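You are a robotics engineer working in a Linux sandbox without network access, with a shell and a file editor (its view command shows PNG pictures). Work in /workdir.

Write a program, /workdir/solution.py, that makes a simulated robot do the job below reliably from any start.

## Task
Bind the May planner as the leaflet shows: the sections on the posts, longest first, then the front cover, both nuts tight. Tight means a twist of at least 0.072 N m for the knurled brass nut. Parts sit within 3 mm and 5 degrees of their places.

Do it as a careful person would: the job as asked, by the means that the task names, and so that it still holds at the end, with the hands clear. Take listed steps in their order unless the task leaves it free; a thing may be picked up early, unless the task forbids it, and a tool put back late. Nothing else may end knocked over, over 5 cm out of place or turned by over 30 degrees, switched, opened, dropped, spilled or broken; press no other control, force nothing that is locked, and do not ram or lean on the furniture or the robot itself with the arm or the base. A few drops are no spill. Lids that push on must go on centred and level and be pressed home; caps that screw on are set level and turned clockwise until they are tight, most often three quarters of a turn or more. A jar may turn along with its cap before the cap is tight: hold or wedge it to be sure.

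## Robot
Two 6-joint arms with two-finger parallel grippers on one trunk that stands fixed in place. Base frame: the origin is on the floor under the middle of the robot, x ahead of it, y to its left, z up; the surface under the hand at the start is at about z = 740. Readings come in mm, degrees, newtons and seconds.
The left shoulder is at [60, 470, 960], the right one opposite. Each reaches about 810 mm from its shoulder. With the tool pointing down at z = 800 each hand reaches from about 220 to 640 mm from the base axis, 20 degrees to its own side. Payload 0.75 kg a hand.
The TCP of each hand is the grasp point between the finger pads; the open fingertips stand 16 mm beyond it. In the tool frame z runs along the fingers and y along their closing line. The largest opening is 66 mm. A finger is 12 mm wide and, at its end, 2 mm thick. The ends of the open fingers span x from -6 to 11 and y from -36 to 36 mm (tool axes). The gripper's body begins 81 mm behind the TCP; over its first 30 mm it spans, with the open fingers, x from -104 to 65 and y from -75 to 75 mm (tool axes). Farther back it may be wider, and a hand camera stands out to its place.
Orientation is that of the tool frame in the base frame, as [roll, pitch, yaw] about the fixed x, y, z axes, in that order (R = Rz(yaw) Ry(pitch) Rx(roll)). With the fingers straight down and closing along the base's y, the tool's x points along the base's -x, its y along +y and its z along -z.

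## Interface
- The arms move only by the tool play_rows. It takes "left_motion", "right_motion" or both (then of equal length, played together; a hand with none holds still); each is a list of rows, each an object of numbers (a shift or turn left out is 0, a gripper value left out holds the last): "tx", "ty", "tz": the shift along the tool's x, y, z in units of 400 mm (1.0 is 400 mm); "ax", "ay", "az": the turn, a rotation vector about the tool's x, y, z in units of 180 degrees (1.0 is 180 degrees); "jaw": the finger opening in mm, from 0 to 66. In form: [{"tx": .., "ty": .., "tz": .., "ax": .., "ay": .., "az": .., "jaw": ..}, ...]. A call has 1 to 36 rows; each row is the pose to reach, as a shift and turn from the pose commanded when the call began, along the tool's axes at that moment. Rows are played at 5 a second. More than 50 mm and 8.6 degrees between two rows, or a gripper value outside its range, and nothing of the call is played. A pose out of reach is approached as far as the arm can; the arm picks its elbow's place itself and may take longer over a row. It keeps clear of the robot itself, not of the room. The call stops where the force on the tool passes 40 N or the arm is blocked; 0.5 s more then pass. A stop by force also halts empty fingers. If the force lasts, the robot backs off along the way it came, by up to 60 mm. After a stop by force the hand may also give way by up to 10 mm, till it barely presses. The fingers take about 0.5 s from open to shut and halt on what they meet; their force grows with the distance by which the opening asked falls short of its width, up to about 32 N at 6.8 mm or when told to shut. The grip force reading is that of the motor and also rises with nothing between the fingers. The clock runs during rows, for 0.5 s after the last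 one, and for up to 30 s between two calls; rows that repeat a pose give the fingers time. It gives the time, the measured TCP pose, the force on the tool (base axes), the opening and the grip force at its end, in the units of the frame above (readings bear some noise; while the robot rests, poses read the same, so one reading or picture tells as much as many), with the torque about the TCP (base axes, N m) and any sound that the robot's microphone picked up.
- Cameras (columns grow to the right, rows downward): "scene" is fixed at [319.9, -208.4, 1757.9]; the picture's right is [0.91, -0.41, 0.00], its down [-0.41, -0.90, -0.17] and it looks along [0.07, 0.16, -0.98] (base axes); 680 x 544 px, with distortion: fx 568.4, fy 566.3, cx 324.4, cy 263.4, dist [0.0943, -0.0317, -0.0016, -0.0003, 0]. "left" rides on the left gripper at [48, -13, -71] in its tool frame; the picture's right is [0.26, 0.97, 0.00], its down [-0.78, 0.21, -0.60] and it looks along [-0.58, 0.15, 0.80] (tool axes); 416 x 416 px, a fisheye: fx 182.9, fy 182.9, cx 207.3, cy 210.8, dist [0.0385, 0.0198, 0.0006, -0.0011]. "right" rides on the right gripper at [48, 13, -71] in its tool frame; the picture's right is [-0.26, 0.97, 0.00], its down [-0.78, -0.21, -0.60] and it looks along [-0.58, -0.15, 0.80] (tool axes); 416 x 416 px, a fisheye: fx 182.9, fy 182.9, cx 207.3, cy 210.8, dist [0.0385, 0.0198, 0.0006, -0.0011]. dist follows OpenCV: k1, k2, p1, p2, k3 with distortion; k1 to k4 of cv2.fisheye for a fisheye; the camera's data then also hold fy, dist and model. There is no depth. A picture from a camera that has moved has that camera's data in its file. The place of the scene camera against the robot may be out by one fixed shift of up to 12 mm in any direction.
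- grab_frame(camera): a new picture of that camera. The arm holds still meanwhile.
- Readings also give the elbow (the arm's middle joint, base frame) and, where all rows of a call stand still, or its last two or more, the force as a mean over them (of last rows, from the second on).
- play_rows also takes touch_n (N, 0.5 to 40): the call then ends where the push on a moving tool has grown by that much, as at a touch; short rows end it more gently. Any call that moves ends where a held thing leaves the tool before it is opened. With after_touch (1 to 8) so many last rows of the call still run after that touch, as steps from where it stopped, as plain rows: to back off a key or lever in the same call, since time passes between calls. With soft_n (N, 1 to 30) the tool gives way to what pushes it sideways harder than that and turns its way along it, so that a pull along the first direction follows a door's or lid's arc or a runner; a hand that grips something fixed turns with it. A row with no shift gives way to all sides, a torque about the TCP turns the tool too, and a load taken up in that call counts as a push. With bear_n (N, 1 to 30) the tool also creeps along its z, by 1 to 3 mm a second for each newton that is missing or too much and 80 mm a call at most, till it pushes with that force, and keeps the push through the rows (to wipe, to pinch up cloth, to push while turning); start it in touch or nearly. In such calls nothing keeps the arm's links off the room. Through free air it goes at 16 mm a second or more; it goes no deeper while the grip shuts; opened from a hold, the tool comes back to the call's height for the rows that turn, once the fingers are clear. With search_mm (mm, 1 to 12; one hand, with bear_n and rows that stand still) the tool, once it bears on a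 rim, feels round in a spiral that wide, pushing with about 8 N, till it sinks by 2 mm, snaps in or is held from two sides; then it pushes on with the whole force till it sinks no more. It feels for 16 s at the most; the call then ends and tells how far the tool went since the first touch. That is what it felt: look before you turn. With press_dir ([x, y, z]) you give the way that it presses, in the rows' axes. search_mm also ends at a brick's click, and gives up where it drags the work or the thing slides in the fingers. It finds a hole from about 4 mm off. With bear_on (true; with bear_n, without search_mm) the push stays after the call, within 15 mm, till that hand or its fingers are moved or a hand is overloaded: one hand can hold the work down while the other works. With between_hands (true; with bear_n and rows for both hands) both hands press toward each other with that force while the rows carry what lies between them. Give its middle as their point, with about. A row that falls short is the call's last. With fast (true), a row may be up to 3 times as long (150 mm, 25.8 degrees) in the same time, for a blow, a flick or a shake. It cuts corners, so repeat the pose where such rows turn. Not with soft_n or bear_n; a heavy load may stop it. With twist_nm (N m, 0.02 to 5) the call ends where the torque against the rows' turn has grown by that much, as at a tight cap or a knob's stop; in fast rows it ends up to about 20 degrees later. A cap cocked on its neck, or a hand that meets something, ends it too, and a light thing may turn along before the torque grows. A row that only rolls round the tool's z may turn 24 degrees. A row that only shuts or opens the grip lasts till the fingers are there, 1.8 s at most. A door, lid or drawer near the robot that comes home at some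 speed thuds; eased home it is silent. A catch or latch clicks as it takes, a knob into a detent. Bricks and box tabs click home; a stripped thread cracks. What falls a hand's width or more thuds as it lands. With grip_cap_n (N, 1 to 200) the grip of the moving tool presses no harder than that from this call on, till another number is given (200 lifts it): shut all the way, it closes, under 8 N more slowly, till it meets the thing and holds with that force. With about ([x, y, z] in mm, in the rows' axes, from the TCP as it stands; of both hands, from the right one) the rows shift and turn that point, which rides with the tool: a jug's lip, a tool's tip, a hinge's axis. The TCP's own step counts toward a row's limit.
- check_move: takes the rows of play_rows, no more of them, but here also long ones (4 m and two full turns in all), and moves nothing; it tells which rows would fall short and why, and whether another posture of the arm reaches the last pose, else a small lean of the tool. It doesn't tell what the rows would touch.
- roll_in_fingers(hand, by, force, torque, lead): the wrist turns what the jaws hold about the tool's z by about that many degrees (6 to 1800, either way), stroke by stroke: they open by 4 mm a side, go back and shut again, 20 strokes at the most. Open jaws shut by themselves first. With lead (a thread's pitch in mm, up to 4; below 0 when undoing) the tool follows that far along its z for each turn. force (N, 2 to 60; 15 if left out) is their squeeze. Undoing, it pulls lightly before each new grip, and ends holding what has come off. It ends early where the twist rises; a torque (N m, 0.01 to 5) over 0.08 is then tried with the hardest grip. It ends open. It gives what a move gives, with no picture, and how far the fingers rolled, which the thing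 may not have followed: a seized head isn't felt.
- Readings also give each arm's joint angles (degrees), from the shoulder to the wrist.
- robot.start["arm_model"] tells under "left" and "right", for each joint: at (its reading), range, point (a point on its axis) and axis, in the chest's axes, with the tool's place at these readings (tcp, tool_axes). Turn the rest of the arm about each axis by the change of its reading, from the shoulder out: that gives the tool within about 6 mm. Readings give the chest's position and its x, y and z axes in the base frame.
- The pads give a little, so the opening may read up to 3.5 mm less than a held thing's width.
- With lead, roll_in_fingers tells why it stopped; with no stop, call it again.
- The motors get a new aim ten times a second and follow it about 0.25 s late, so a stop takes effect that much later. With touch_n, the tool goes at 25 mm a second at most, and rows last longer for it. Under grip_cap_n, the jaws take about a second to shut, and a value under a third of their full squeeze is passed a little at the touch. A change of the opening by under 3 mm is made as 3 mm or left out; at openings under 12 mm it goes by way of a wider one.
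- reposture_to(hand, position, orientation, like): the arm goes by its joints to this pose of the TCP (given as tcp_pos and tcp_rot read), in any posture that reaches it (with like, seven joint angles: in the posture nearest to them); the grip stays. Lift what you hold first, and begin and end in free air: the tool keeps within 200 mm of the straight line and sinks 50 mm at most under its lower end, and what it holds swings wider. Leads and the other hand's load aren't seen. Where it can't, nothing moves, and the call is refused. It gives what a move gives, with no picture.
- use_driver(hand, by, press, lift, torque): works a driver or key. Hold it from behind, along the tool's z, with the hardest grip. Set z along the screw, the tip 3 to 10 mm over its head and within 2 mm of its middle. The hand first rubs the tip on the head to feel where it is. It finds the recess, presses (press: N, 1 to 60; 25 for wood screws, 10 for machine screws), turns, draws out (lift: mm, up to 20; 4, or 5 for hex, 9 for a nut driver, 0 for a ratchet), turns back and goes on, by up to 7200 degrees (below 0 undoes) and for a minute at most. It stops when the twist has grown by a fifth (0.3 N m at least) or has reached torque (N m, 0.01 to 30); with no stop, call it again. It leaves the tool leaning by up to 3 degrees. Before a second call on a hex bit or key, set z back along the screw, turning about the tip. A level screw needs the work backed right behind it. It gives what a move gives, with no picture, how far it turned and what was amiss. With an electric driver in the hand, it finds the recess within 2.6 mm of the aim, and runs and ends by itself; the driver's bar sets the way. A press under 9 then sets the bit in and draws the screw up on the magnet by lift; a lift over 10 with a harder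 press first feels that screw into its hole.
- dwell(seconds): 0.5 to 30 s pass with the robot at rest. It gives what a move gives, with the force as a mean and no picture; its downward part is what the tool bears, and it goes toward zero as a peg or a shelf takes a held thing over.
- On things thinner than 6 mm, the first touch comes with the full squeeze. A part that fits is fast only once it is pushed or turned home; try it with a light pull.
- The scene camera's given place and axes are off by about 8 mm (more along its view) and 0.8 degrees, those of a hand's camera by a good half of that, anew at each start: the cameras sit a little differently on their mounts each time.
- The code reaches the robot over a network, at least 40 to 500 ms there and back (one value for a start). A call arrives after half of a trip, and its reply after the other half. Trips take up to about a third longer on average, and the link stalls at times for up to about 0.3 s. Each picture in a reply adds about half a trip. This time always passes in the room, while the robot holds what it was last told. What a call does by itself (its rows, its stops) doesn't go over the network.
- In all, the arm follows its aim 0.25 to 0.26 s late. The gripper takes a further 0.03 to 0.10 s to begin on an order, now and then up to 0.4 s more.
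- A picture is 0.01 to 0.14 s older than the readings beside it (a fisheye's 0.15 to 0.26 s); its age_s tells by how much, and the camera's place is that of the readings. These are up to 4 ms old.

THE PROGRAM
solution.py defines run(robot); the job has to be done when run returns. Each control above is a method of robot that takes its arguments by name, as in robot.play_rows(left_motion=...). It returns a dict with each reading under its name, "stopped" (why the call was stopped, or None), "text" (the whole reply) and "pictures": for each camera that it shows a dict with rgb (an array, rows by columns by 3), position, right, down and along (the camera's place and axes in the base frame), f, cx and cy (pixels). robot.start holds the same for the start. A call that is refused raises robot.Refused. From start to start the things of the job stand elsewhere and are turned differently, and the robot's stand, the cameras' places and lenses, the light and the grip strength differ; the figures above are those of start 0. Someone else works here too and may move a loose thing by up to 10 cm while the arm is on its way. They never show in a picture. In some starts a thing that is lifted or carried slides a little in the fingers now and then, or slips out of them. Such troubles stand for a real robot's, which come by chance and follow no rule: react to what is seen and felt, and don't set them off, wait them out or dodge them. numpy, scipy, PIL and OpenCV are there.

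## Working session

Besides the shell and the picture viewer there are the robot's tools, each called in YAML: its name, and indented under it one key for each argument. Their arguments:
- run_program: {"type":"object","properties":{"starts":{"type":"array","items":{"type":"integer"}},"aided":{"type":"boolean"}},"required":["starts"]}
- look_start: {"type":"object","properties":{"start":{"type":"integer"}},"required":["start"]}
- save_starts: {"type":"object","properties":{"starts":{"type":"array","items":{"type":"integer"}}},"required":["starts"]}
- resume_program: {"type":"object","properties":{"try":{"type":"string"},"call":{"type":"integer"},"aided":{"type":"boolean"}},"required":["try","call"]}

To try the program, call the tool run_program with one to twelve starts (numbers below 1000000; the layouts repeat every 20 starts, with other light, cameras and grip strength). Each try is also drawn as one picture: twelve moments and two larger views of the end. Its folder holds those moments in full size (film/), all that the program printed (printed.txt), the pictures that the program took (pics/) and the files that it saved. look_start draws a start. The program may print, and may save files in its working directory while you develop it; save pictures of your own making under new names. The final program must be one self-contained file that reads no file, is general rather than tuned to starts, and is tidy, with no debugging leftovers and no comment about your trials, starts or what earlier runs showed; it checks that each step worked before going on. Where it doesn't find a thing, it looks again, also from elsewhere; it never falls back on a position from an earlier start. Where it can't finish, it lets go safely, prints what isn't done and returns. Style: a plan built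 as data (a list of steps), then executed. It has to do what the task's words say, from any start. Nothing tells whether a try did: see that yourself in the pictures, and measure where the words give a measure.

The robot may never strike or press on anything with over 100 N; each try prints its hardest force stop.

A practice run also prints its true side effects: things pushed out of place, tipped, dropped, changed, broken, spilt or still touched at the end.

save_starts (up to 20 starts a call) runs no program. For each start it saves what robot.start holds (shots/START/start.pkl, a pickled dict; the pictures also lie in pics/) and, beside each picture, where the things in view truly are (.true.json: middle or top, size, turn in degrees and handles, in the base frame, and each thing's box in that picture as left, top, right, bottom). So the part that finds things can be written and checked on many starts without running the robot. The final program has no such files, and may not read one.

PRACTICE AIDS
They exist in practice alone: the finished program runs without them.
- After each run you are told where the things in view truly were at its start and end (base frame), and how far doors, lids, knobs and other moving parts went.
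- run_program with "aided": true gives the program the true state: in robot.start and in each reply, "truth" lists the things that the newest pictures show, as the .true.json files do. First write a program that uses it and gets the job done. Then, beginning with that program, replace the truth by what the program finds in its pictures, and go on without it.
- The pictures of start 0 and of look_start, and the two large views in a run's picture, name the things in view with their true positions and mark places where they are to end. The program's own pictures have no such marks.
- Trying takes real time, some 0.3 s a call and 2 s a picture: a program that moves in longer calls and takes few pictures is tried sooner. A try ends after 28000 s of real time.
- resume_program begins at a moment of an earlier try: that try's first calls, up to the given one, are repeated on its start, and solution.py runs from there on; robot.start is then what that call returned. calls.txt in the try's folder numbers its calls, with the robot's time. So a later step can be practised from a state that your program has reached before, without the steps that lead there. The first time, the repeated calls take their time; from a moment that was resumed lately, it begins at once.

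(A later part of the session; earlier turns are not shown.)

run_program:
  starts: [112,113,114,115,116,117,118,119,120,121,122,123]

```text
start 112: the program ran to its end; ended at 1410 s after 866 calls; force stops 0; side effects: none; picture: runs/034_start112/film.png
truly, at the start (base frame, mm): blue planner section middle [398.0, 230.0, 760.0], turned -90.0 degrees; purple planner section middle [313.0, -280.0, 760.0], turned -90.0 degrees; orange planner section middle [483.0, -280.0, 760.0], turned -90.0 degrees; yellow planner section middle [568.0, 230.0, 760.0], turned -90.0 degrees; green planner section middle [313.0, 230.0, 760.0], turned -90.0 degrees; red planner section middle [568.0, -280.0, 760.0], turned -90.0 degrees; pink planner section middle [397.0, -280.0, 760.0], turned -90.0 degrees; planner front cover middle [482.0, 230.0, 759.0], turned -90.0 degrees; knurled brass nut middle [388.0, 91.0, 755.0], turned 75.0 degrees; knurled brass nut middle [380.0, -65.0, 755.0], turned 90.0 degrees; binding board middle [440.0, -25.0, 752.0], turned -90.0 degrees; planner back board middle [490.0, -25.0, 781.0], turned -90.0 degrees
truly, at the end (base frame, mm): blue planner section middle [487.0, -23.0, 766.0], turned -90.0 degrees; purple planner section middle [487.0, -17.0, 770.0], turned -90.0 degrees; orange planner section middle [487.0, -11.0, 774.0], turned -90.0 degrees; yellow planner section middle [487.0, -5.0, 778.0], turned -90.0 degrees; green planner section middle [487.0, 1.0, 782.0], turned -90.0 degrees; red planner section middle [486.0, 7.0, 786.0], turned -90.0 degrees; pink planner section middle [486.0, 13.0, 790.0], turned -90.0 degrees; planner front cover middle [487.0, 19.0, 793.0], turned -90.0 degrees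; knurled brass nut middle [505.0, 60.0, 801.0], turned 28.0 degrees; planner back board middle [487.0, -26.0, 781.0], turned -90.0 degrees; binding board middle [437.0, -26.0, 752.0], turned -90.0 degrees; ink pad block middle [560.0, 722.0, 752.0], turned -90.0 degrees
Trying to put the red section on the posts: stopped in row 1 (right hand): the held thing left the tool; the commanded pose is now the measured one
Trying to put the red section on the posts: stopped in row 4 (right hand): the held thing left the tool; the commanded pose is now the measured one
The planner is bound.

start 113: the program ran to its end; ended at 1616 s after 827 calls; force stops 0; side effects: none; picture: runs/034_start113/film.png
truly, at the start (base frame, mm): blue planner section middle [398.0, 230.0, 760.0], turned -90.0 degrees; purple planner section middle [313.0, -280.0, 760.0], turned -90.0 degrees; orange planner section middle [483.0, -280.0, 760.0], turned -90.0 degrees; yellow planner section middle [568.0, 230.0, 760.0], turned -90.0 degrees; green planner section middle [313.0, 230.0, 760.0], turned -90.0 degrees; red planner section middle [567.0, -280.0, 760.0], turned -90.0 degrees; pink planner section middle [397.0, -280.0, 760.0], turned -90.0 degrees; planner front cover middle [482.0, 230.0, 759.0], turned -90.0 degrees; knurled brass nut middle [380.0, 15.0, 755.0], turned 90.0 degrees; knurled brass nut middle [380.0, -65.0, 755.0], turned 90.0 degrees; binding board middle [440.0, -25.0, 752.0], turned -90.0 degrees; planner back board middle [490.0, -25.0, 781.0], turned -90.0 degrees
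truly, at the end (base frame, mm): blue planner section middle [487.0, -23.0, 766.0], turned -90.0 degrees; purple planner section middle [487.0, -17.0, 770.0], turned -90.0 degrees; orange planner section middle [487.0, -11.0, 774.0], turned -90.0 degrees; yellow planner section middle [487.0, -5.0, 778.0], turned -90.0 degrees; green planner section middle [487.0, 2.0, 782.0], turned -90.0 degrees; red planner section middle [487.0, 8.0, 786.0], turned -90.0 degrees; pink planner section middle [487.0, 14.0, 790.0], turned -90.0 degrees; planner front cover middle [487.0, 20.0, 793.0], turned -91.0 degrees; knurled brass nut middle [505.0, 61.0, 801.0], turned 71.0 degrees; knurled brass nut middle [505.0, -13.0, 801.0], turned 51.0 degrees; planner back board middle [487.0, -25.0, 781.0], turned -90.0 degrees; binding board middle [437.0, -25.0, 752.0], turned -90.0 degrees; ink pad block middle [560.0, 722.0, 752.0], turned -90.0 degrees
Trying to put the pink section on the posts: stopped in row 8 (right hand): the held thing left the tool; the commanded pose is now the measured one
Trying to screw the first nut tight: the fingers don't get round the nut
The planner is bound.

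start 114: the program ran to its end; ended at 1607 s after 813 calls; force stops 0; side effects: none; picture: runs/034_start114/film.png
truly, at the start (base frame, mm): blue planner section middle [398.0, 230.0, 760.0], turned -90.0 degrees; purple planner section middle [313.0, -280.0, 760.0], turned -90.0 degrees; orange planner section middle [483.0, -280.0, 760.0], turned -90.0 degrees; yellow planner section middle [568.0, 230.0, 760.0], turned -90.0 degrees; green planner section middle [313.0, 230.0, 760.0], turned -90.0 degrees; red planner section middle [568.0, -280.0, 760.0], turned -90.0 degrees; pink planner section middle [397.0, -280.0, 760.0], turned -90.0 degrees; planner front cover middle [482.0, 230.0, 759.0], turned -90.0 degrees; knurled brass nut middle [380.0, 15.0, 755.0], turned 90.0 degrees; knurled brass nut middle [383.0, -53.0, 755.0], turned 71.0 degrees; binding board middle [440.0, -25.0, 752.0], turned -90.0 degrees; planner back board middle [490.0, -25.0, 781.0], turned -90.0 degrees
truly, at the end (base frame, mm): blue planner section middle [485.0, -23.0, 766.0], turned -90.0 degrees; purple planner section middle [484.0, -17.0, 770.0], turned -90.0 degrees; orange planner section middle [484.0, -11.0, 774.0], turned -90.0 degrees; yellow planner section middle [485.0, -5.0, 778.0], turned -90.0 degrees; green planner section middle [485.0, 1.0, 782.0], turned -90.0 degrees; red planner section middle [484.0, 7.0, 786.0], turned -90.0 degrees; pink planner section middle [485.0, 13.0, 790.0], turned -90.0 degrees; planner front cover middle [485.0, 20.0, 793.0], turned -90.0 degrees; knurled brass nut middle [503.0, 62.0, 801.0], turned 62.0 degrees; planner back board middle [485.0, -24.0, 781.0], turned -90.0 degrees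; binding board middle [435.0, -24.0, 752.0], turned -90.0 degrees; ink pad block middle [560.0, 722.0, 752.0], turned -90.0 degrees
Trying to screw the second nut tight: the fingers don't get round the nut
The planner is bound.

start 115: the program ran to its end; ended at 1245 s after 738 calls; force stops 0; side effects: none; picture: runs/034_start115/film.png
truly, at the start (base frame, mm): blue planner section middle [448.0, 230.0, 760.0], turned -90.0 degrees; purple planner section middle [363.0, -280.0, 760.0], turned -90.0 degrees; orange planner section middle [533.0, -280.0, 760.0], turned -90.0 degrees; yellow planner section middle [618.0, 230.0, 760.0], turned -90.0 degrees; green planner section middle [363.0, 230.0, 760.0], turned -90.0 degrees; red planner section middle [618.0, -280.0, 760.0], turned -90.0 degrees; pink planner section middle [448.0, -280.0, 760.0], turned -90.0 degrees; planner front cover middle [532.0, 230.0, 759.0], turned -90.0 degrees; knurled brass nut middle [444.0, 44.0, 755.0], turned 29.0 degrees; knurled brass nut middle [430.0, -65.0, 755.0], turned 90.0 degrees; binding board middle [490.0, -25.0, 752.0], turned -90.0 degrees; planner back board middle [540.0, -25.0, 781.0], turned -90.0 degrees
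truly, at the end (base frame, mm): blue planner section middle [529.0, -23.0, 766.0], turned -91.0 degrees; purple planner section middle [530.0, -17.0, 770.0], turned -91.0 degrees; orange planner section middle [529.0, -11.0, 774.0], turned -91.0 degrees; yellow planner section middle [529.0, -5.0, 778.0], turned -91.0 degrees; green planner section middle [529.0, 1.0, 782.0], turned -91.0 degrees; red planner section middle [529.0, 7.0, 786.0], turned -91.0 degrees; pink planner section middle [529.0, 13.0, 790.0], turned -91.0 degrees; planner front cover middle [529.0, 19.0, 793.0], turned -91.0 degrees; knurled brass nut middle [548.0, 60.0, 801.0], turned -9.0 degrees; planner back board middle [529.0, -25.0, 781.0], turned -91.0 degrees; binding board middle [479.0, -25.0, 752.0], turned -91.0 degrees; ink pad block middle [610.0, 722.0, 752.0], turned -90.0 degrees
The planner is bound.

start 116: the program ran to its end; ended at 1217 s after 737 calls; force stops 0; side effects: none; picture: runs/034_start116/film.png
truly, at the start (base frame, mm): blue planner section middle [398.0, 180.0, 760.0], turned -90.0 degrees; purple planner section middle [313.0, -330.0, 760.0], turned -90.0 degrees; orange planner section middle [483.0, -330.0, 760.0], turned -90.0 degrees; yellow planner section middle [568.0, 180.0, 760.0], turned -90.0 degrees; green planner section middle [313.0, 180.0, 760.0], turned -90.0 degrees; red planner section middle [568.0, -330.0, 760.0], turned -90.0 degrees; pink planner section middle [398.0, -330.0, 760.0], turned -90.0 degrees; planner front cover middle [482.0, 180.0, 759.0], turned -90.0 degrees; knurled brass nut middle [395.0, 32.0, 755.0], turned -134.0 degrees; knurled brass nut middle [380.0, -115.0, 755.0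], turned 90.0 degrees; binding board middle [440.0, -75.0, 752.0], turned -90.0 degrees; planner back board middle [490.0, -75.0, 781.0], turned -90.0 degrees
truly, at the end (base frame, mm): blue planner section middle [486.0, -73.0, 766.0], turned -90.0 degrees; purple planner section middle [486.0, -66.0, 770.0], turned -90.0 degrees; orange planner section middle [487.0, -60.0, 774.0], turned -90.0 degrees; yellow planner section middle [486.0, -55.0, 778.0], turned -90.0 degrees; green planner section middle [486.0, -49.0, 782.0], turned -90.0 degrees; red planner section middle [487.0, -43.0, 786.0], turned -90.0 degrees; pink planner section middle [486.0, -36.0, 790.0], turned -90.0 degrees; planner front cover middle [486.0, -30.0, 793.0], turned -91.0 degrees; knurled brass nut middle [505.0, 12.0, 801.0], turned -161.0 degrees; knurled brass nut middle [504.0, -62.0, 801.0], turned 56.0 degrees; planner back board middle [486.0, -74.0, 781.0], turned -90.0 degrees; binding board middle [437.0, -75.0, 752.0], turned -90.0 degrees; ink pad block middle [560.0, 672.0, 752.0], turned -90.0 degrees
The planner is bound.

start 117: the program ran to its end; ended at 1536 s after 897 calls; force stops 0; side effects: none; picture: runs/034_start117/film.png
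truly, at the start (base frame, mm): blue planner section middle [397.0, 180.0, 760.0], turned -90.0 degrees; purple planner section middle [313.0, -330.0, 760.0], turned -90.0 degrees; orange planner section middle [483.0, -330.0, 760.0], turned -90.0 degrees; yellow planner section middle [567.0, 180.0, 760.0], turned -90.0 degrees; green planner section middle [312.0, 180.0, 760.0], turned -90.0 degrees; red planner section middle [568.0, -330.0, 760.0], turned -90.0 degrees; pink planner section middle [398.0, -330.0, 760.0], turned -90.0 degrees; planner front cover middle [482.0, 180.0, 759.0], turned -90.0 degrees; knurled brass nut middle [380.0, -35.0, 755.0], turned 90.0 degrees; knurled brass nut middle [380.0, -115.0, 755.0], turned 90.0 degrees; binding board middle [440.0, -75.0, 752.0], turned -90.0 degrees; planner back board middle [490.0, -75.0, 781.0], turned -90.0 degrees
truly, at the end (base frame, mm): blue planner section middle [488.0, -74.0, 766.0], turned -90.0 degrees; purple planner section middle [489.0, -69.0, 770.0], turned -89.0 degrees; orange planner section middle [489.0, -63.0, 774.0], turned -89.0 degrees; yellow planner section middle [489.0, -57.0, 778.0], turned -89.0 degrees; green planner section middle [489.0, -51.0, 782.0], turned -89.0 degrees; red planner section middle [488.0, -45.0, 786.0], turned -90.0 degrees; pink planner section middle [489.0, -39.0, 790.0], turned -90.0 degrees; planner front cover middle [489.0, -33.0, 793.0], turned -90.0 degrees; knurled brass nut middle [506.0, 9.0, 801.0], turned 70.0 degrees; knurled brass nut middle [506.0, -65.0, 801.0], turned -178.0 degrees; planner back board middle [488.0, -77.0, 781.0], turned -90.0 degrees; binding board middle [438.0, -77.0, 752.0], turned -90.0 degrees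; ink pad block middle [560.0, 672.0, 752.0], turned -90.0 degrees
Trying to screw the second nut tight: stopped in row 3 (left hand): the held thing left the tool; the commanded pose is now the measured one
The planner is bound.

start 118: the program ran to its end; ended at 1501 s after 850 calls; force stops 0; side effects: none; picture: runs/034_start118/film.png
truly, at the start (base frame, mm): blue planner section middle [498.0, 180.0, 760.0], turned -90.0 degrees; purple planner section middle [413.0, -330.0, 760.0], turned -90.0 degrees; orange planner section middle [583.0, -330.0, 760.0], turned -90.0 degrees; yellow planner section middle [668.0, 180.0, 760.0], turned -90.0 degrees; green planner section middle [413.0, 180.0, 760.0], turned -90.0 degrees; red planner section middle [668.0, -330.0, 760.0], turned -90.0 degrees; pink planner section middle [498.0, -330.0, 760.0], turned -90.0 degrees; planner front cover middle [582.0, 180.0, 759.0], turned -90.0 degrees; knurled brass nut middle [492.0, 25.0, 755.0], turned -170.0 degrees; knurled brass nut middle [480.0, -115.0, 755.0], turned 90.0 degrees; binding board middle [540.0, -75.0, 752.0], turned -90.0 degrees; planner back board middle [590.0, -75.0, 781.0], turned -90.0 degrees
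truly, at the end (base frame, mm): blue planner section middle [572.0, -76.0, 766.0], turned -91.0 degrees; purple planner section middle [571.0, -70.0, 770.0], turned -91.0 degrees; orange planner section middle [572.0, -64.0, 774.0], turned -91.0 degrees; yellow planner section middle [571.0, -58.0, 778.0], turned -91.0 degrees; green planner section middle [572.0, -51.0, 782.0], turned -91.0 degrees; red planner section middle [572.0, -45.0, 786.0], turned -91.0 degrees; pink planner section middle [572.0, -39.0, 790.0], turned -91.0 degrees; planner front cover middle [572.0, -33.0, 793.0], turned -92.0 degrees; knurled brass nut middle [591.0, 8.0, 801.0], turned 168.0 degrees; knurled brass nut middle [589.0, -66.0, 801.0], turned 60.0 degrees; planner back board middle [571.0, -77.0, 781.0], turned -91.0 degrees; binding board middle [521.0, -76.0, 752.0], turned -91.0 degrees; ink pad block middle [660.0, 672.0, 752.0], turned -90.0 degrees
Trying to put the purple section on the posts: the purple section isn't where it was
Trying to screw the second nut tight: the fingers don't get round the nut
The planner is bound.

start 119: the program ran to its end; ended at 1253 s after 719 calls; force stops 0; side effects: none; picture: runs/034_start119/film.png
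truly, at the start (base frame, mm): blue planner section middle [398.0, 230.0, 760.0], turned -90.0 degrees; purple planner section middle [313.0, -280.0, 760.0], turned -90.0 degrees; orange planner section middle [483.0, -280.0, 760.0], turned -90.0 degrees; yellow planner section middle [568.0, 230.0, 760.0], turned -90.0 degrees; green planner section middle [313.0, 230.0, 760.0], turned -90.0 degrees; red planner section middle [568.0, -280.0, 760.0], turned -90.0 degrees; pink planner section middle [398.0, -280.0, 760.0], turned -90.0 degrees; planner front cover middle [482.0, 230.0, 759.0], turned -90.0 degrees; knurled brass nut middle [400.0, 26.0, 755.0], turned -167.0 degrees; knurled brass nut middle [380.0, -65.0, 755.0], turned 90.0 degrees; binding board middle [440.0, -25.0, 752.0], turned -90.0 degrees; planner back board middle [490.0, -25.0, 781.0], turned -90.0 degrees
truly, at the end (base frame, mm): blue planner section middle [488.0, -22.0, 766.0], turned -90.0 degrees; purple planner section middle [487.0, -17.0, 770.0], turned -90.0 degrees; orange planner section middle [487.0, -11.0, 774.0], turned -90.0 degrees; yellow planner section middle [488.0, -5.0, 778.0], turned -90.0 degrees; green planner section middle [488.0, 1.0, 782.0], turned -90.0 degrees; red planner section middle [488.0, 7.0, 786.0], turned -90.0 degrees; pink planner section middle [487.0, 14.0, 790.0], turned -91.0 degrees; planner front cover middle [487.0, 20.0, 793.0], turned -91.0 degrees; knurled brass nut middle [506.0, 62.0, 801.0], turned 177.0 degrees; knurled brass nut middle [505.0, -12.0, 801.0], turned 39.0 degrees; planner back board middle [487.0, -24.0, 781.0], turned -90.0 degrees; binding board middle [438.0, -24.0, 752.0], turned -90.0 degrees; ink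 pad block middle [560.0, 722.0, 752.0], turned -90.0 degrees
The planner is bound.

start 120: the program ran to its end; ended at 1445 s after 826 calls; force stops 0; side effects: none; picture: runs/034_start120/film.png
truly, at the start (base frame, mm): blue planner section middle [398.0, 230.0, 760.0], turned -90.0 degrees; purple planner section middle [313.0, -280.0, 760.0], turned -90.0 degrees; orange planner section middle [483.0, -280.0, 760.0], turned -90.0 degrees; yellow planner section middle [568.0, 230.0, 760.0], turned -90.0 degrees; green planner section middle [313.0, 230.0, 760.0], turned -90.0 degrees; red planner section middle [567.0, -280.0, 760.0], turned -90.0 degrees; pink planner section middle [397.0, -280.0, 760.0], turned -90.0 degrees; planner front cover middle [482.0, 230.0, 759.0], turned -90.0 degrees; knurled brass nut middle [380.0, 15.0, 755.0], turned 90.0 degrees; knurled brass nut middle [380.0, -65.0, 755.0], turned 90.0 degrees; binding board middle [440.0, -25.0, 752.0], turned -90.0 degrees; planner back board middle [490.0, -25.0, 781.0], turned -90.0 degrees
truly, at the end (base frame, mm): blue planner section middle [487.0, -22.0, 766.0], turned -90.0 degrees; purple planner section middle [487.0, -16.0, 770.0], turned -90.0 degrees; orange planner section middle [487.0, -10.0, 774.0], turned -90.0 degrees; yellow planner section middle [487.0, -4.0, 778.0], turned -90.0 degrees; green planner section middle [487.0, 1.0, 782.0], turned -90.0 degrees; red planner section middle [486.0, 8.0, 786.0], turned -90.0 degrees; pink planner section middle [487.0, 13.0, 790.0], turned -90.0 degrees; planner front cover middle [486.0, 20.0, 793.0], turned -90.0 degrees; knurled brass nut middle [505.0, 62.0, 801.0], turned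 62.0 degrees; knurled brass nut middle [505.0, -12.0, 801.0], turned 126.0 degrees; planner back board middle [487.0, -24.0, 781.0], turned -90.0 degrees; binding board middle [437.0, -24.0, 752.0], turned -90.0 degrees; ink pad block middle [560.0, 722.0, 752.0], turned -90.0 degrees
Trying to screw the first nut tight: the fingers don't get round the nut
Trying to screw the second nut tight: the fingers don't get round the nut
Trying to screw the second nut tight: stopped in row 3 (left hand): the held thing left the tool; the commanded pose is now the measured one
The planner is bound.

start 121: the program ran to its end; ended at 1393 s after 731 calls; force stops 0; side effects: none; picture: runs/034_start121/film.png
truly, at the start (base frame, mm): blue planner section middle [448.0, 230.0, 760.0], turned -90.0 degrees; purple planner section middle [363.0, -280.0, 760.0], turned -90.0 degrees; orange planner section middle [533.0, -280.0, 760.0], turned -90.0 degrees; yellow planner section middle [618.0, 230.0, 760.0], turned -90.0 degrees; green planner section middle [363.0, 230.0, 760.0], turned -90.0 degrees; red planner section middle [618.0, -280.0, 760.0], turned -90.0 degrees; pink planner section middle [448.0, -280.0, 760.0], turned -90.0 degrees; planner front cover middle [532.0, 230.0, 759.0], turned -90.0 degrees; knurled brass nut middle [440.0, 91.0, 755.0], turned 33.0 degrees; knurled brass nut middle [430.0, -65.0, 755.0], turned 90.0 degrees; binding board middle [490.0, -25.0, 752.0], turned -90.0 degrees; planner back board middle [540.0, -25.0, 781.0], turned -90.0 degrees
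truly, at the end (base frame, mm): blue planner section middle [531.0, -21.0, 766.0], turned -91.0 degrees; purple planner section middle [530.0, -15.0, 770.0], turned -91.0 degrees; orange planner section middle [531.0, -9.0, 774.0], turned -91.0 degrees; yellow planner section middle [531.0, -3.0, 778.0], turned -91.0 degrees; green planner section middle [531.0, 3.0, 782.0], turned -91.0 degrees; red planner section middle [531.0, 9.0, 786.0], turned -91.0 degrees; pink planner section middle [531.0, 15.0, 790.0], turned -91.0 degrees; planner front cover middle [531.0, 21.0, 793.0], turned -91.0 degrees; knurled brass nut middle [550.0, 62.0, 801.0], turned -3.0 degrees; knurled brass nut middle [549.0, -12.0, 801.0], turned 45.0 degrees; planner back board middle [531.0, -23.0, 781.0], turned -91.0 degrees; binding board middle [481.0, -23.0, 752.0], turned -91.0 degrees; ink pad block middle [610.0, 722.0, 752.0], turned -90.0 degrees
The planner is bound.

start 122: the program ran to its end; ended at 1704 s after 890 calls; force stops 0; side effects: none; picture: runs/034_start122/film.png
truly, at the start (base frame, mm): blue planner section middle [498.0, 230.0, 760.0], turned -90.0 degrees; purple planner section middle [413.0, -280.0, 760.0], turned -90.0 degrees; orange planner section middle [583.0, -280.0, 760.0], turned -90.0 degrees; yellow planner section middle [668.0, 230.0, 760.0], turned -90.0 degrees; green planner section middle [413.0, 230.0, 760.0], turned -90.0 degrees; red planner section middle [667.0, -280.0, 760.0], turned -90.0 degrees; pink planner section middle [497.0, -280.0, 760.0], turned -90.0 degrees; planner front cover middle [582.0, 230.0, 759.0], turned -90.0 degrees; knurled brass nut middle [480.0, 15.0, 755.0], turned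 90.0 degrees; knurled brass nut middle [480.0, -65.0, 755.0], turned 90.0 degrees; binding board middle [540.0, -25.0, 752.0], turned -90.0 degrees; planner back board middle [590.0, -25.0, 781.0], turned -90.0 degrees; ink pad block middle [660.0, 722.0, 752.0], turned -90.0 degrees
truly, at the end (base frame, mm): blue planner section middle [565.0, -22.0, 766.0], turned -91.0 degrees; purple planner section middle [565.0, -16.0, 770.0], turned -91.0 degrees; orange planner section middle [565.0, -10.0, 774.0], turned -91.0 degrees; yellow planner section middle [565.0, -4.0, 778.0], turned -91.0 degrees; green planner section middle [565.0, 2.0, 782.0], turned -91.0 degrees; red planner section middle [565.0, 8.0, 786.0], turned -91.0 degrees; pink planner section middle [565.0, 14.0, 790.0], turned -91.0 degrees; planner front cover middle [565.0, 20.0, 793.0], turned -92.0 degrees; knurled brass nut middle [584.0, 61.0, 801.0], turned 91.0 degrees; knurled brass nut middle [583.0, -13.0, 801.0], turned 65.0 degrees; planner back board middle [565.0, -25.0, 781.0], turned -91.0 degrees; binding board middle [515.0, -24.0, 752.0], turned -91.0 degrees; ink pad block middle [660.0, 722.0, 752.0], turned -90.0 degrees
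Trying to put the red section on the posts: stopped in row 4 (right hand): the held thing left the tool; the commanded pose is now the measured one
Trying to put the pink section on the posts: stopped in row 13 (right hand): the held thing left the tool; the commanded pose is now the measured one
Trying to slide the board back to its place: the board won't slide to its place
The planner is bound.

start 123: the program ran to its end; ended at 1329 s after 768 calls; force stops 0; side effects: none; picture: runs/034_start123/film.png
truly, at the start (base frame, mm): blue planner section middle [448.0, 230.0, 760.0], turned -90.0 degrees; purple planner section middle [363.0, -280.0, 760.0], turned -90.0 degrees; orange planner section middle [533.0, -280.0, 760.0], turned -90.0 degrees; yellow planner section middle [618.0, 230.0, 760.0], turned -90.0 degrees; green planner section middle [363.0, 230.0, 760.0], turned -90.0 degrees; red planner section middle [618.0, -280.0, 760.0], turned -90.0 degrees; pink planner section middle [448.0, -280.0, 760.0], turned -90.0 degrees; planner front cover middle [532.0, 230.0, 759.0], turned -90.0 degrees; knurled brass nut middle [431.0, 42.0, 755.0], turned -111.0 degrees; knurled brass nut middle [444.0, -56.0, 755.0], turned -104.0 degrees; binding board middle [490.0, -25.0, 752.0], turned -90.0 degrees; planner back board middle [540.0, -25.0, 781.0], turned -90.0 degrees
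truly, at the end (base frame, mm): blue planner section middle [539.0, -22.0, 766.0], turned -90.0 degrees; purple planner section middle [539.0, -16.0, 770.0], turned -90.0 degrees; orange planner section middle [539.0, -10.0, 774.0], turned -90.0 degrees; yellow planner section middle [539.0, -4.0, 778.0], turned -90.0 degrees; green planner section middle [539.0, 2.0, 782.0], turned -90.0 degrees; red planner section middle [539.0, 8.0, 786.0], turned -90.0 degrees; pink planner section middle [538.0, 15.0, 790.0], turned -91.0 degrees; planner front cover middle [538.0, 21.0, 793.0], turned -91.0 degrees; knurled brass nut middle [557.0, 62.0, 801.0], turned -138.0 degrees; knurled brass nut middle [556.0, -12.0, 801.0], turned -140.0 degrees; planner back board middle [538.0, -24.0, 781.0], turned -90.0 degrees; binding board middle [489.0, -24.0, 752.0], turned -90.0 degrees; ink pad block middle [610.0, 722.0, 752.0], turned -90.0 degrees
Trying to put the purple section on the posts: stopped in row 6 (right hand): the held thing left the tool; the commanded pose is now the measured one
Trying to put the green section on the posts: stopped in row 8 (left hand): the held thing left the tool; the commanded pose is now the measured one
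The planner is bound.
```

```bash
cd /workdir && python dev/nutstat.py 034 | grep -v "seat" ; python dev/nutstat.py 034 | grep seat | sed -E 's/.*track ([0-9/]+).*seated ([0-9/]+) [0-9.]+ inn (.*)/\1 \2 \3/' | paste - - ; for s in 113 114 118 120 117; do echo == $s; sed -n '/step screw the first/,$p' runs/034_start$s/dbg.txt | grep -B5 SETBACK | sed -E 's/ +/ /g; s/([0-9]\.[0-9]{2})[0-9]+/\1/g' | cut -c1-100; done
```

```text
start112 0 x 5 -1 -1 -1 -1 -0 -0 -0 0 |y| 0.9 z 50-55  set 2.2 tight@2219 tw 0.143 dj 0.1
start112 1 x 5 0 1 -0 -1 -0 1 -1 1 2 |y| 1.1 z 46-58  set 2.3 tight@2374 tw 0.145 dj 0.1
start113 0 x 5 -1 1 -0 -0 0 -0 0 1 |y| 0.7 z 49-56  set 1.4 ! the fingers don't get round t tight@2223 tw 0.138 dj 0.3
start113 1 x 7 -1 1 -1 -1 -1 -0 -0 -0 |y| 0.6 z 49-57  set 1.3 tight@2237 tw 0.138 dj 0.3
start114 0 x 6 -1 -1 -1 -0 -0 -2 -1 -0 |y| 0.4 z 49-58  set 2.1 tight@2226 tw 0.147 dj 0.0
start114 1 x 6 -1 -0 -0 -0 -1 1 3 3 |y| 1.0 z 48-56  set 1.4 ! the fingers don't get round t tight@2149 tw 0.133 dj 0.0
start115 0 x 1 -1 1 0 -0 -0 0 -0 -0 |y| 0.7 z 52-54  set 1.6 tight@2163 tw 0.143 dj 0.3
start115 1 x 4 0 -0 -1 1 0 1 -0 -1 |y| 0.9 z 50-58  set 1.2 tight@2191 tw 0.133 dj 0.2
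start116 0 x 4 -1 -0 -0 -1 -1 -0 -0 0 |y| 0.9 z 51-57  set 1.6 tight@2184 tw 0.133 dj 0.0
start116 1 x 4 -1 1 -1 0 0 0 -0 -0 |y| 1.0 z 51-57  set 0.9 tight@2142 tw 0.160 dj 0.0
start117 0 x 7 -1 -0 -1 -0 1 1 -0 -0 |y| 1.0 z 49-56  set 2.0 tight@2226 tw 0.130 dj 0.2
start117 1 x 3 0 -0 -1 -0 0 1 -0 -1 |y| 0.8 z 50-56  set 1.8 ! stopped in row 3 (left hand): tight@2335 tw 0.182 dj 0.4
start118 0 x 5 -0 0 1 -0 -1 -1 -1 -0 |y| 0.6 z 50-56  set 1.8 tight@2167 tw 0.138 dj 0.0
start118 1 x 6 -0 0 -0 -0 -1 1 1 0 |y| 0.9 z 47-55  set 1.7 ! the fingers don't get round t tight@2230 tw 0.100 dj 0.6
start119 0 x 5 -1 0 0 -1 -1 -1 -0 -0 |y| 0.7 z 50-56  set 2.3 tight@2153 tw 0.135 dj 0.0
start119 1 x 6 -1 -0 0 -0 1 -1 -0 0 |y| 0.6 z 50-57  set 2.0 tight@2198 tw 0.150 dj 0.4
start120 0 x 7 -1 -1 0 -0 -0 -1 -1 0 |y| 1.0 z 50-55  set 1.9 ! the fingers don't get round t tight@2139 tw 0.140 dj 0.2
start120 1 x 7 -0 0 0 1 -0 1 -1 0 |y| 0.6 z 53-54  set 1.5 ! the fingers don't get round t ! stopped in row 3 (left hand): tight@2121 tw 0.092 dj 0.7
start121 0 x 5 0 -0 0 -0 -0 -1 -1 -0 |y| 0.4 z 52-57  set 2.2 tight@2198 tw 0.140 dj 0.3
start121 1 x 7 -0 -1 -1 -0 0 -1 0 1 |y| 0.3 z 50-57  set 1.4 tight@2191 tw 0.152 dj 0.0
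start122 0 x 4 -0 0 -0 -1 -0 0 -0 -1 |y| 0.5 z 48-57  set 1.7 tight@2170 tw 0.105 dj 0.8
start122 1 x 6 -0 1 0 1 0 -0 -1 -1 |y| 0.2 z 50-56  set 1.9 tight@2181 tw 0.100 dj 0.7
start123 0 x 3 -1 -0 0 1 -0 -0 -1 -0 |y| 0.7 z 51-53  set 1.6 tight@2202 tw 0.135 dj 0.1
start123 1 x 1 -1 1 -1 -0 0 -1 1 -1 |y| 0.5 z 49-55  set 2.0 tight@2195 tw 0.135 dj 0.0
189/204 97/147 [ 0. 0.9 0.1 -0.1 0.9 -0.6]	185/199 96/147 [-0.1 0.4 -0. 0.1 0.8 -0.5]
177/195 89/139 [-0.3 1.3 0.5 -0.1 1. -0.5]	180/196 97/147 [-0.4 1.3 0.5 0.1 0.7 -0.7]
178/209 99/146 [-0.7 1.3 0.6 -0.4 0.7 -0.2]	180/197 95/147 [-0.8 0.2 0.8 -0.2 0.1 -0.2]
183/200 97/148 [-0.6 1.6 0.9 -0.4 0.7 -0.3]	182/201 95/147 [-0.7 1.4 0.9 -0.2 0.6 -0.3]
180/198 97/148 [-0.6 1. 1.1 -0.4 0.9 -0.2]	182/199 95/148 [ 0. 0.5 0.9 -0.1 1.2 -0.5]
180/196 97/147 [-0.2 1. 0.3 -0.3 1. -0.4]	189/203 96/148 [ 0.8 0.1 0.6 0.1 0.4 -0.1]
178/204 98/147 [-0.4 0.7 0.8 -0.1 0.1 -0.6]	186/200 94/147 [-0.7 0.9 0.8 -0.2 0.5 -0.4]
181/197 98/148 [ 0.1 1. 0.3 -0.2 0.9 -0.5]	181/197 94/148 [-0.3 1.5 0. -0.3 1.6 -0.4]
187/203 98/147 [-0.8 0.3 0.9 -0.2 -0.1 -0. ]	189/206 94/148 [-1.1 -0.1 2.1 0.3 -0.2 -0.1]
181/198 99/147 [-0.8 0.6 0.8 -0. 0.3 -0.3]	185/200 98/147 [-0.1 0.7 0.7 -0.1 0.9 -0.5]
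184/200 100/148 [-0.6 1.7 -0.2 -0.5 0.9 -0.4]	182/198 94/148 [-0.7 1.3 0.1 -0.1 0.7 -0.6]
188/205 98/148 [-0.2 1.6 1.2 -0.4 1.2 -0.6]	182/199 96/148 [-0.7 1.5 1.3 0. 0.6 -0.6]
== 113
[476/93] stroke 0 15.1 0.02 [-2.5 1. 6.8] [73.48 85.72 51.7 ] [-0.03 -0.21]
[479/93] centre [ 6.8 -1. -3.6] [-0.9 1.4 0. ]
[480/93] centre [ 7.9 -1.4 -3. ] [ 0.7 0.2 -0.5]
[481/93] centre [ 7.7 -1.1 -2.7] [-0.1 0.7 -1.5]
[482/93] centre [ 8.9 -2.6 0.1] [ 1.8 -2.1 -0.7]
[482/93] SETBACK the fingers don't get round the nut
== 114
[688/102] stroke 1820 14.3 0.00 [ 1.2 -2.1 6.4] [70.55 13.02 49.18] [-1.38 -0.39]
[691/102] centre [-2. 0. -2.4] [-1.8 1.8 0.3]
[692/102] centre [-0.8 0.7 -2.3] [-2.8 2.4 -0.4]
[695/102] stroke 2080 14.3 0.18 [ 0.7 -1. 8.1] [70.61 12.83 48.08] [-1.18 -0.36]
[698/102] centre [-4.1 -8.3 -2.5] [ 2.9 -4.6 2.5]
[698/102] SETBACK the fingers don't get round the nut
== 118
[638/109] centre [ 7.3 -1.6 -3.7] [-1. 0.8 -1.1]
[639/109] centre [ 7.4 -2.1 -3.5] [ 1.5 -0.9 -0.8]
[640/109] centre [ 7.4 -1.4 -3.2] [-1.6 0.2 -1.2]
[641/109] centre [ 7.4 -1.6 -2.9] [ 1.1 -0.9 -2.2]
[642/109] centre [ 9.3 -3.2 2. ] [ 3. -3.6 -1.9]
[642/109] SETBACK the fingers don't get round the nut
== 120
[455/92] set 1.91 0
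[455/92] stroke 0 15.2 0.00 [-1.4 1.9 7.4] [75.32 85.5 51.17] [ 0.77 -0.15]
[458/92] centre [ 7.5 -1.6 -5. ] [-0.5 0.6 -1. ]
[459/92] centre [ 7.5 -1.6 -2.9] [-1.5 0.9 -0.3]
[460/92] centre [ 8.4 -4.1 -3.2] [ 1.4 -1.7 -1. ]
[460/92] SETBACK the fingers don't get round the nut
--
[617/105] low [ 0.1 -0.2 6.5] yaw -0.13 push 3.7 lag 1.7
[618/105] low [ 0.5 -0.3 6.5] yaw -0.12 push 5.4 lag 2.9
[618/105] set 1.54 0
[618/105] stroke 0 15.2 -0.04 [-1.5 1.7 5.6] [74.69 11.63 51.43] [0.6 0.48]
[621/105] centre [ 8.5 -3.2 -1.7] [ 0.3 -0.6 0.2]
[621/105] SETBACK the fingers don't get round the nut
--
[695/110] centre [-1. 0.1 1.7] [ 0.1 1.2 -0.3]
[698/110] stroke 1820 14.2 0.02 [0. 0.6 2.6] [66.67 12.14 53.07] [0.09 0.38]
[701/110] centre [-0.9 -0.6 2. ] [ 2. -1.3 -0.4]
[704/110] stroke 2080 14.2 0.04 [ 2.7 -1.8 6.7] [68.5 12.44 52.87] [0.2 0.31]
[707/110] centre [0.3 0. 0.6] [ 2.2 -1.5 0.4]
[753/110] SETBACK stopped in row 3 (left hand): the held thing left the tool; the commanded pose is 
== 117
[686/94] centre [ 1.3 -0.8 1. ] [ 4. -3.7 -1.7]
[687/94] centre [0.2 0.8 1.2] [ 1.6 -1.2 -0.7]
[690/94] stroke 2080 14.3 0.08 [-0.1 -1. 0.2] [67.41 12.83 52.64] [-1.06 -0.58]
[693/94] centre [-0.5 0. 3.7] [ 0.2 -0.4 0.1]
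[694/94] centre [ 0.5 -0.6 2.1] [ 3.7 -2.5 -0.3]
[755/94] SETBACK stopped in row 3 (left hand): the held thing left the tool; the commanded pose is n
```

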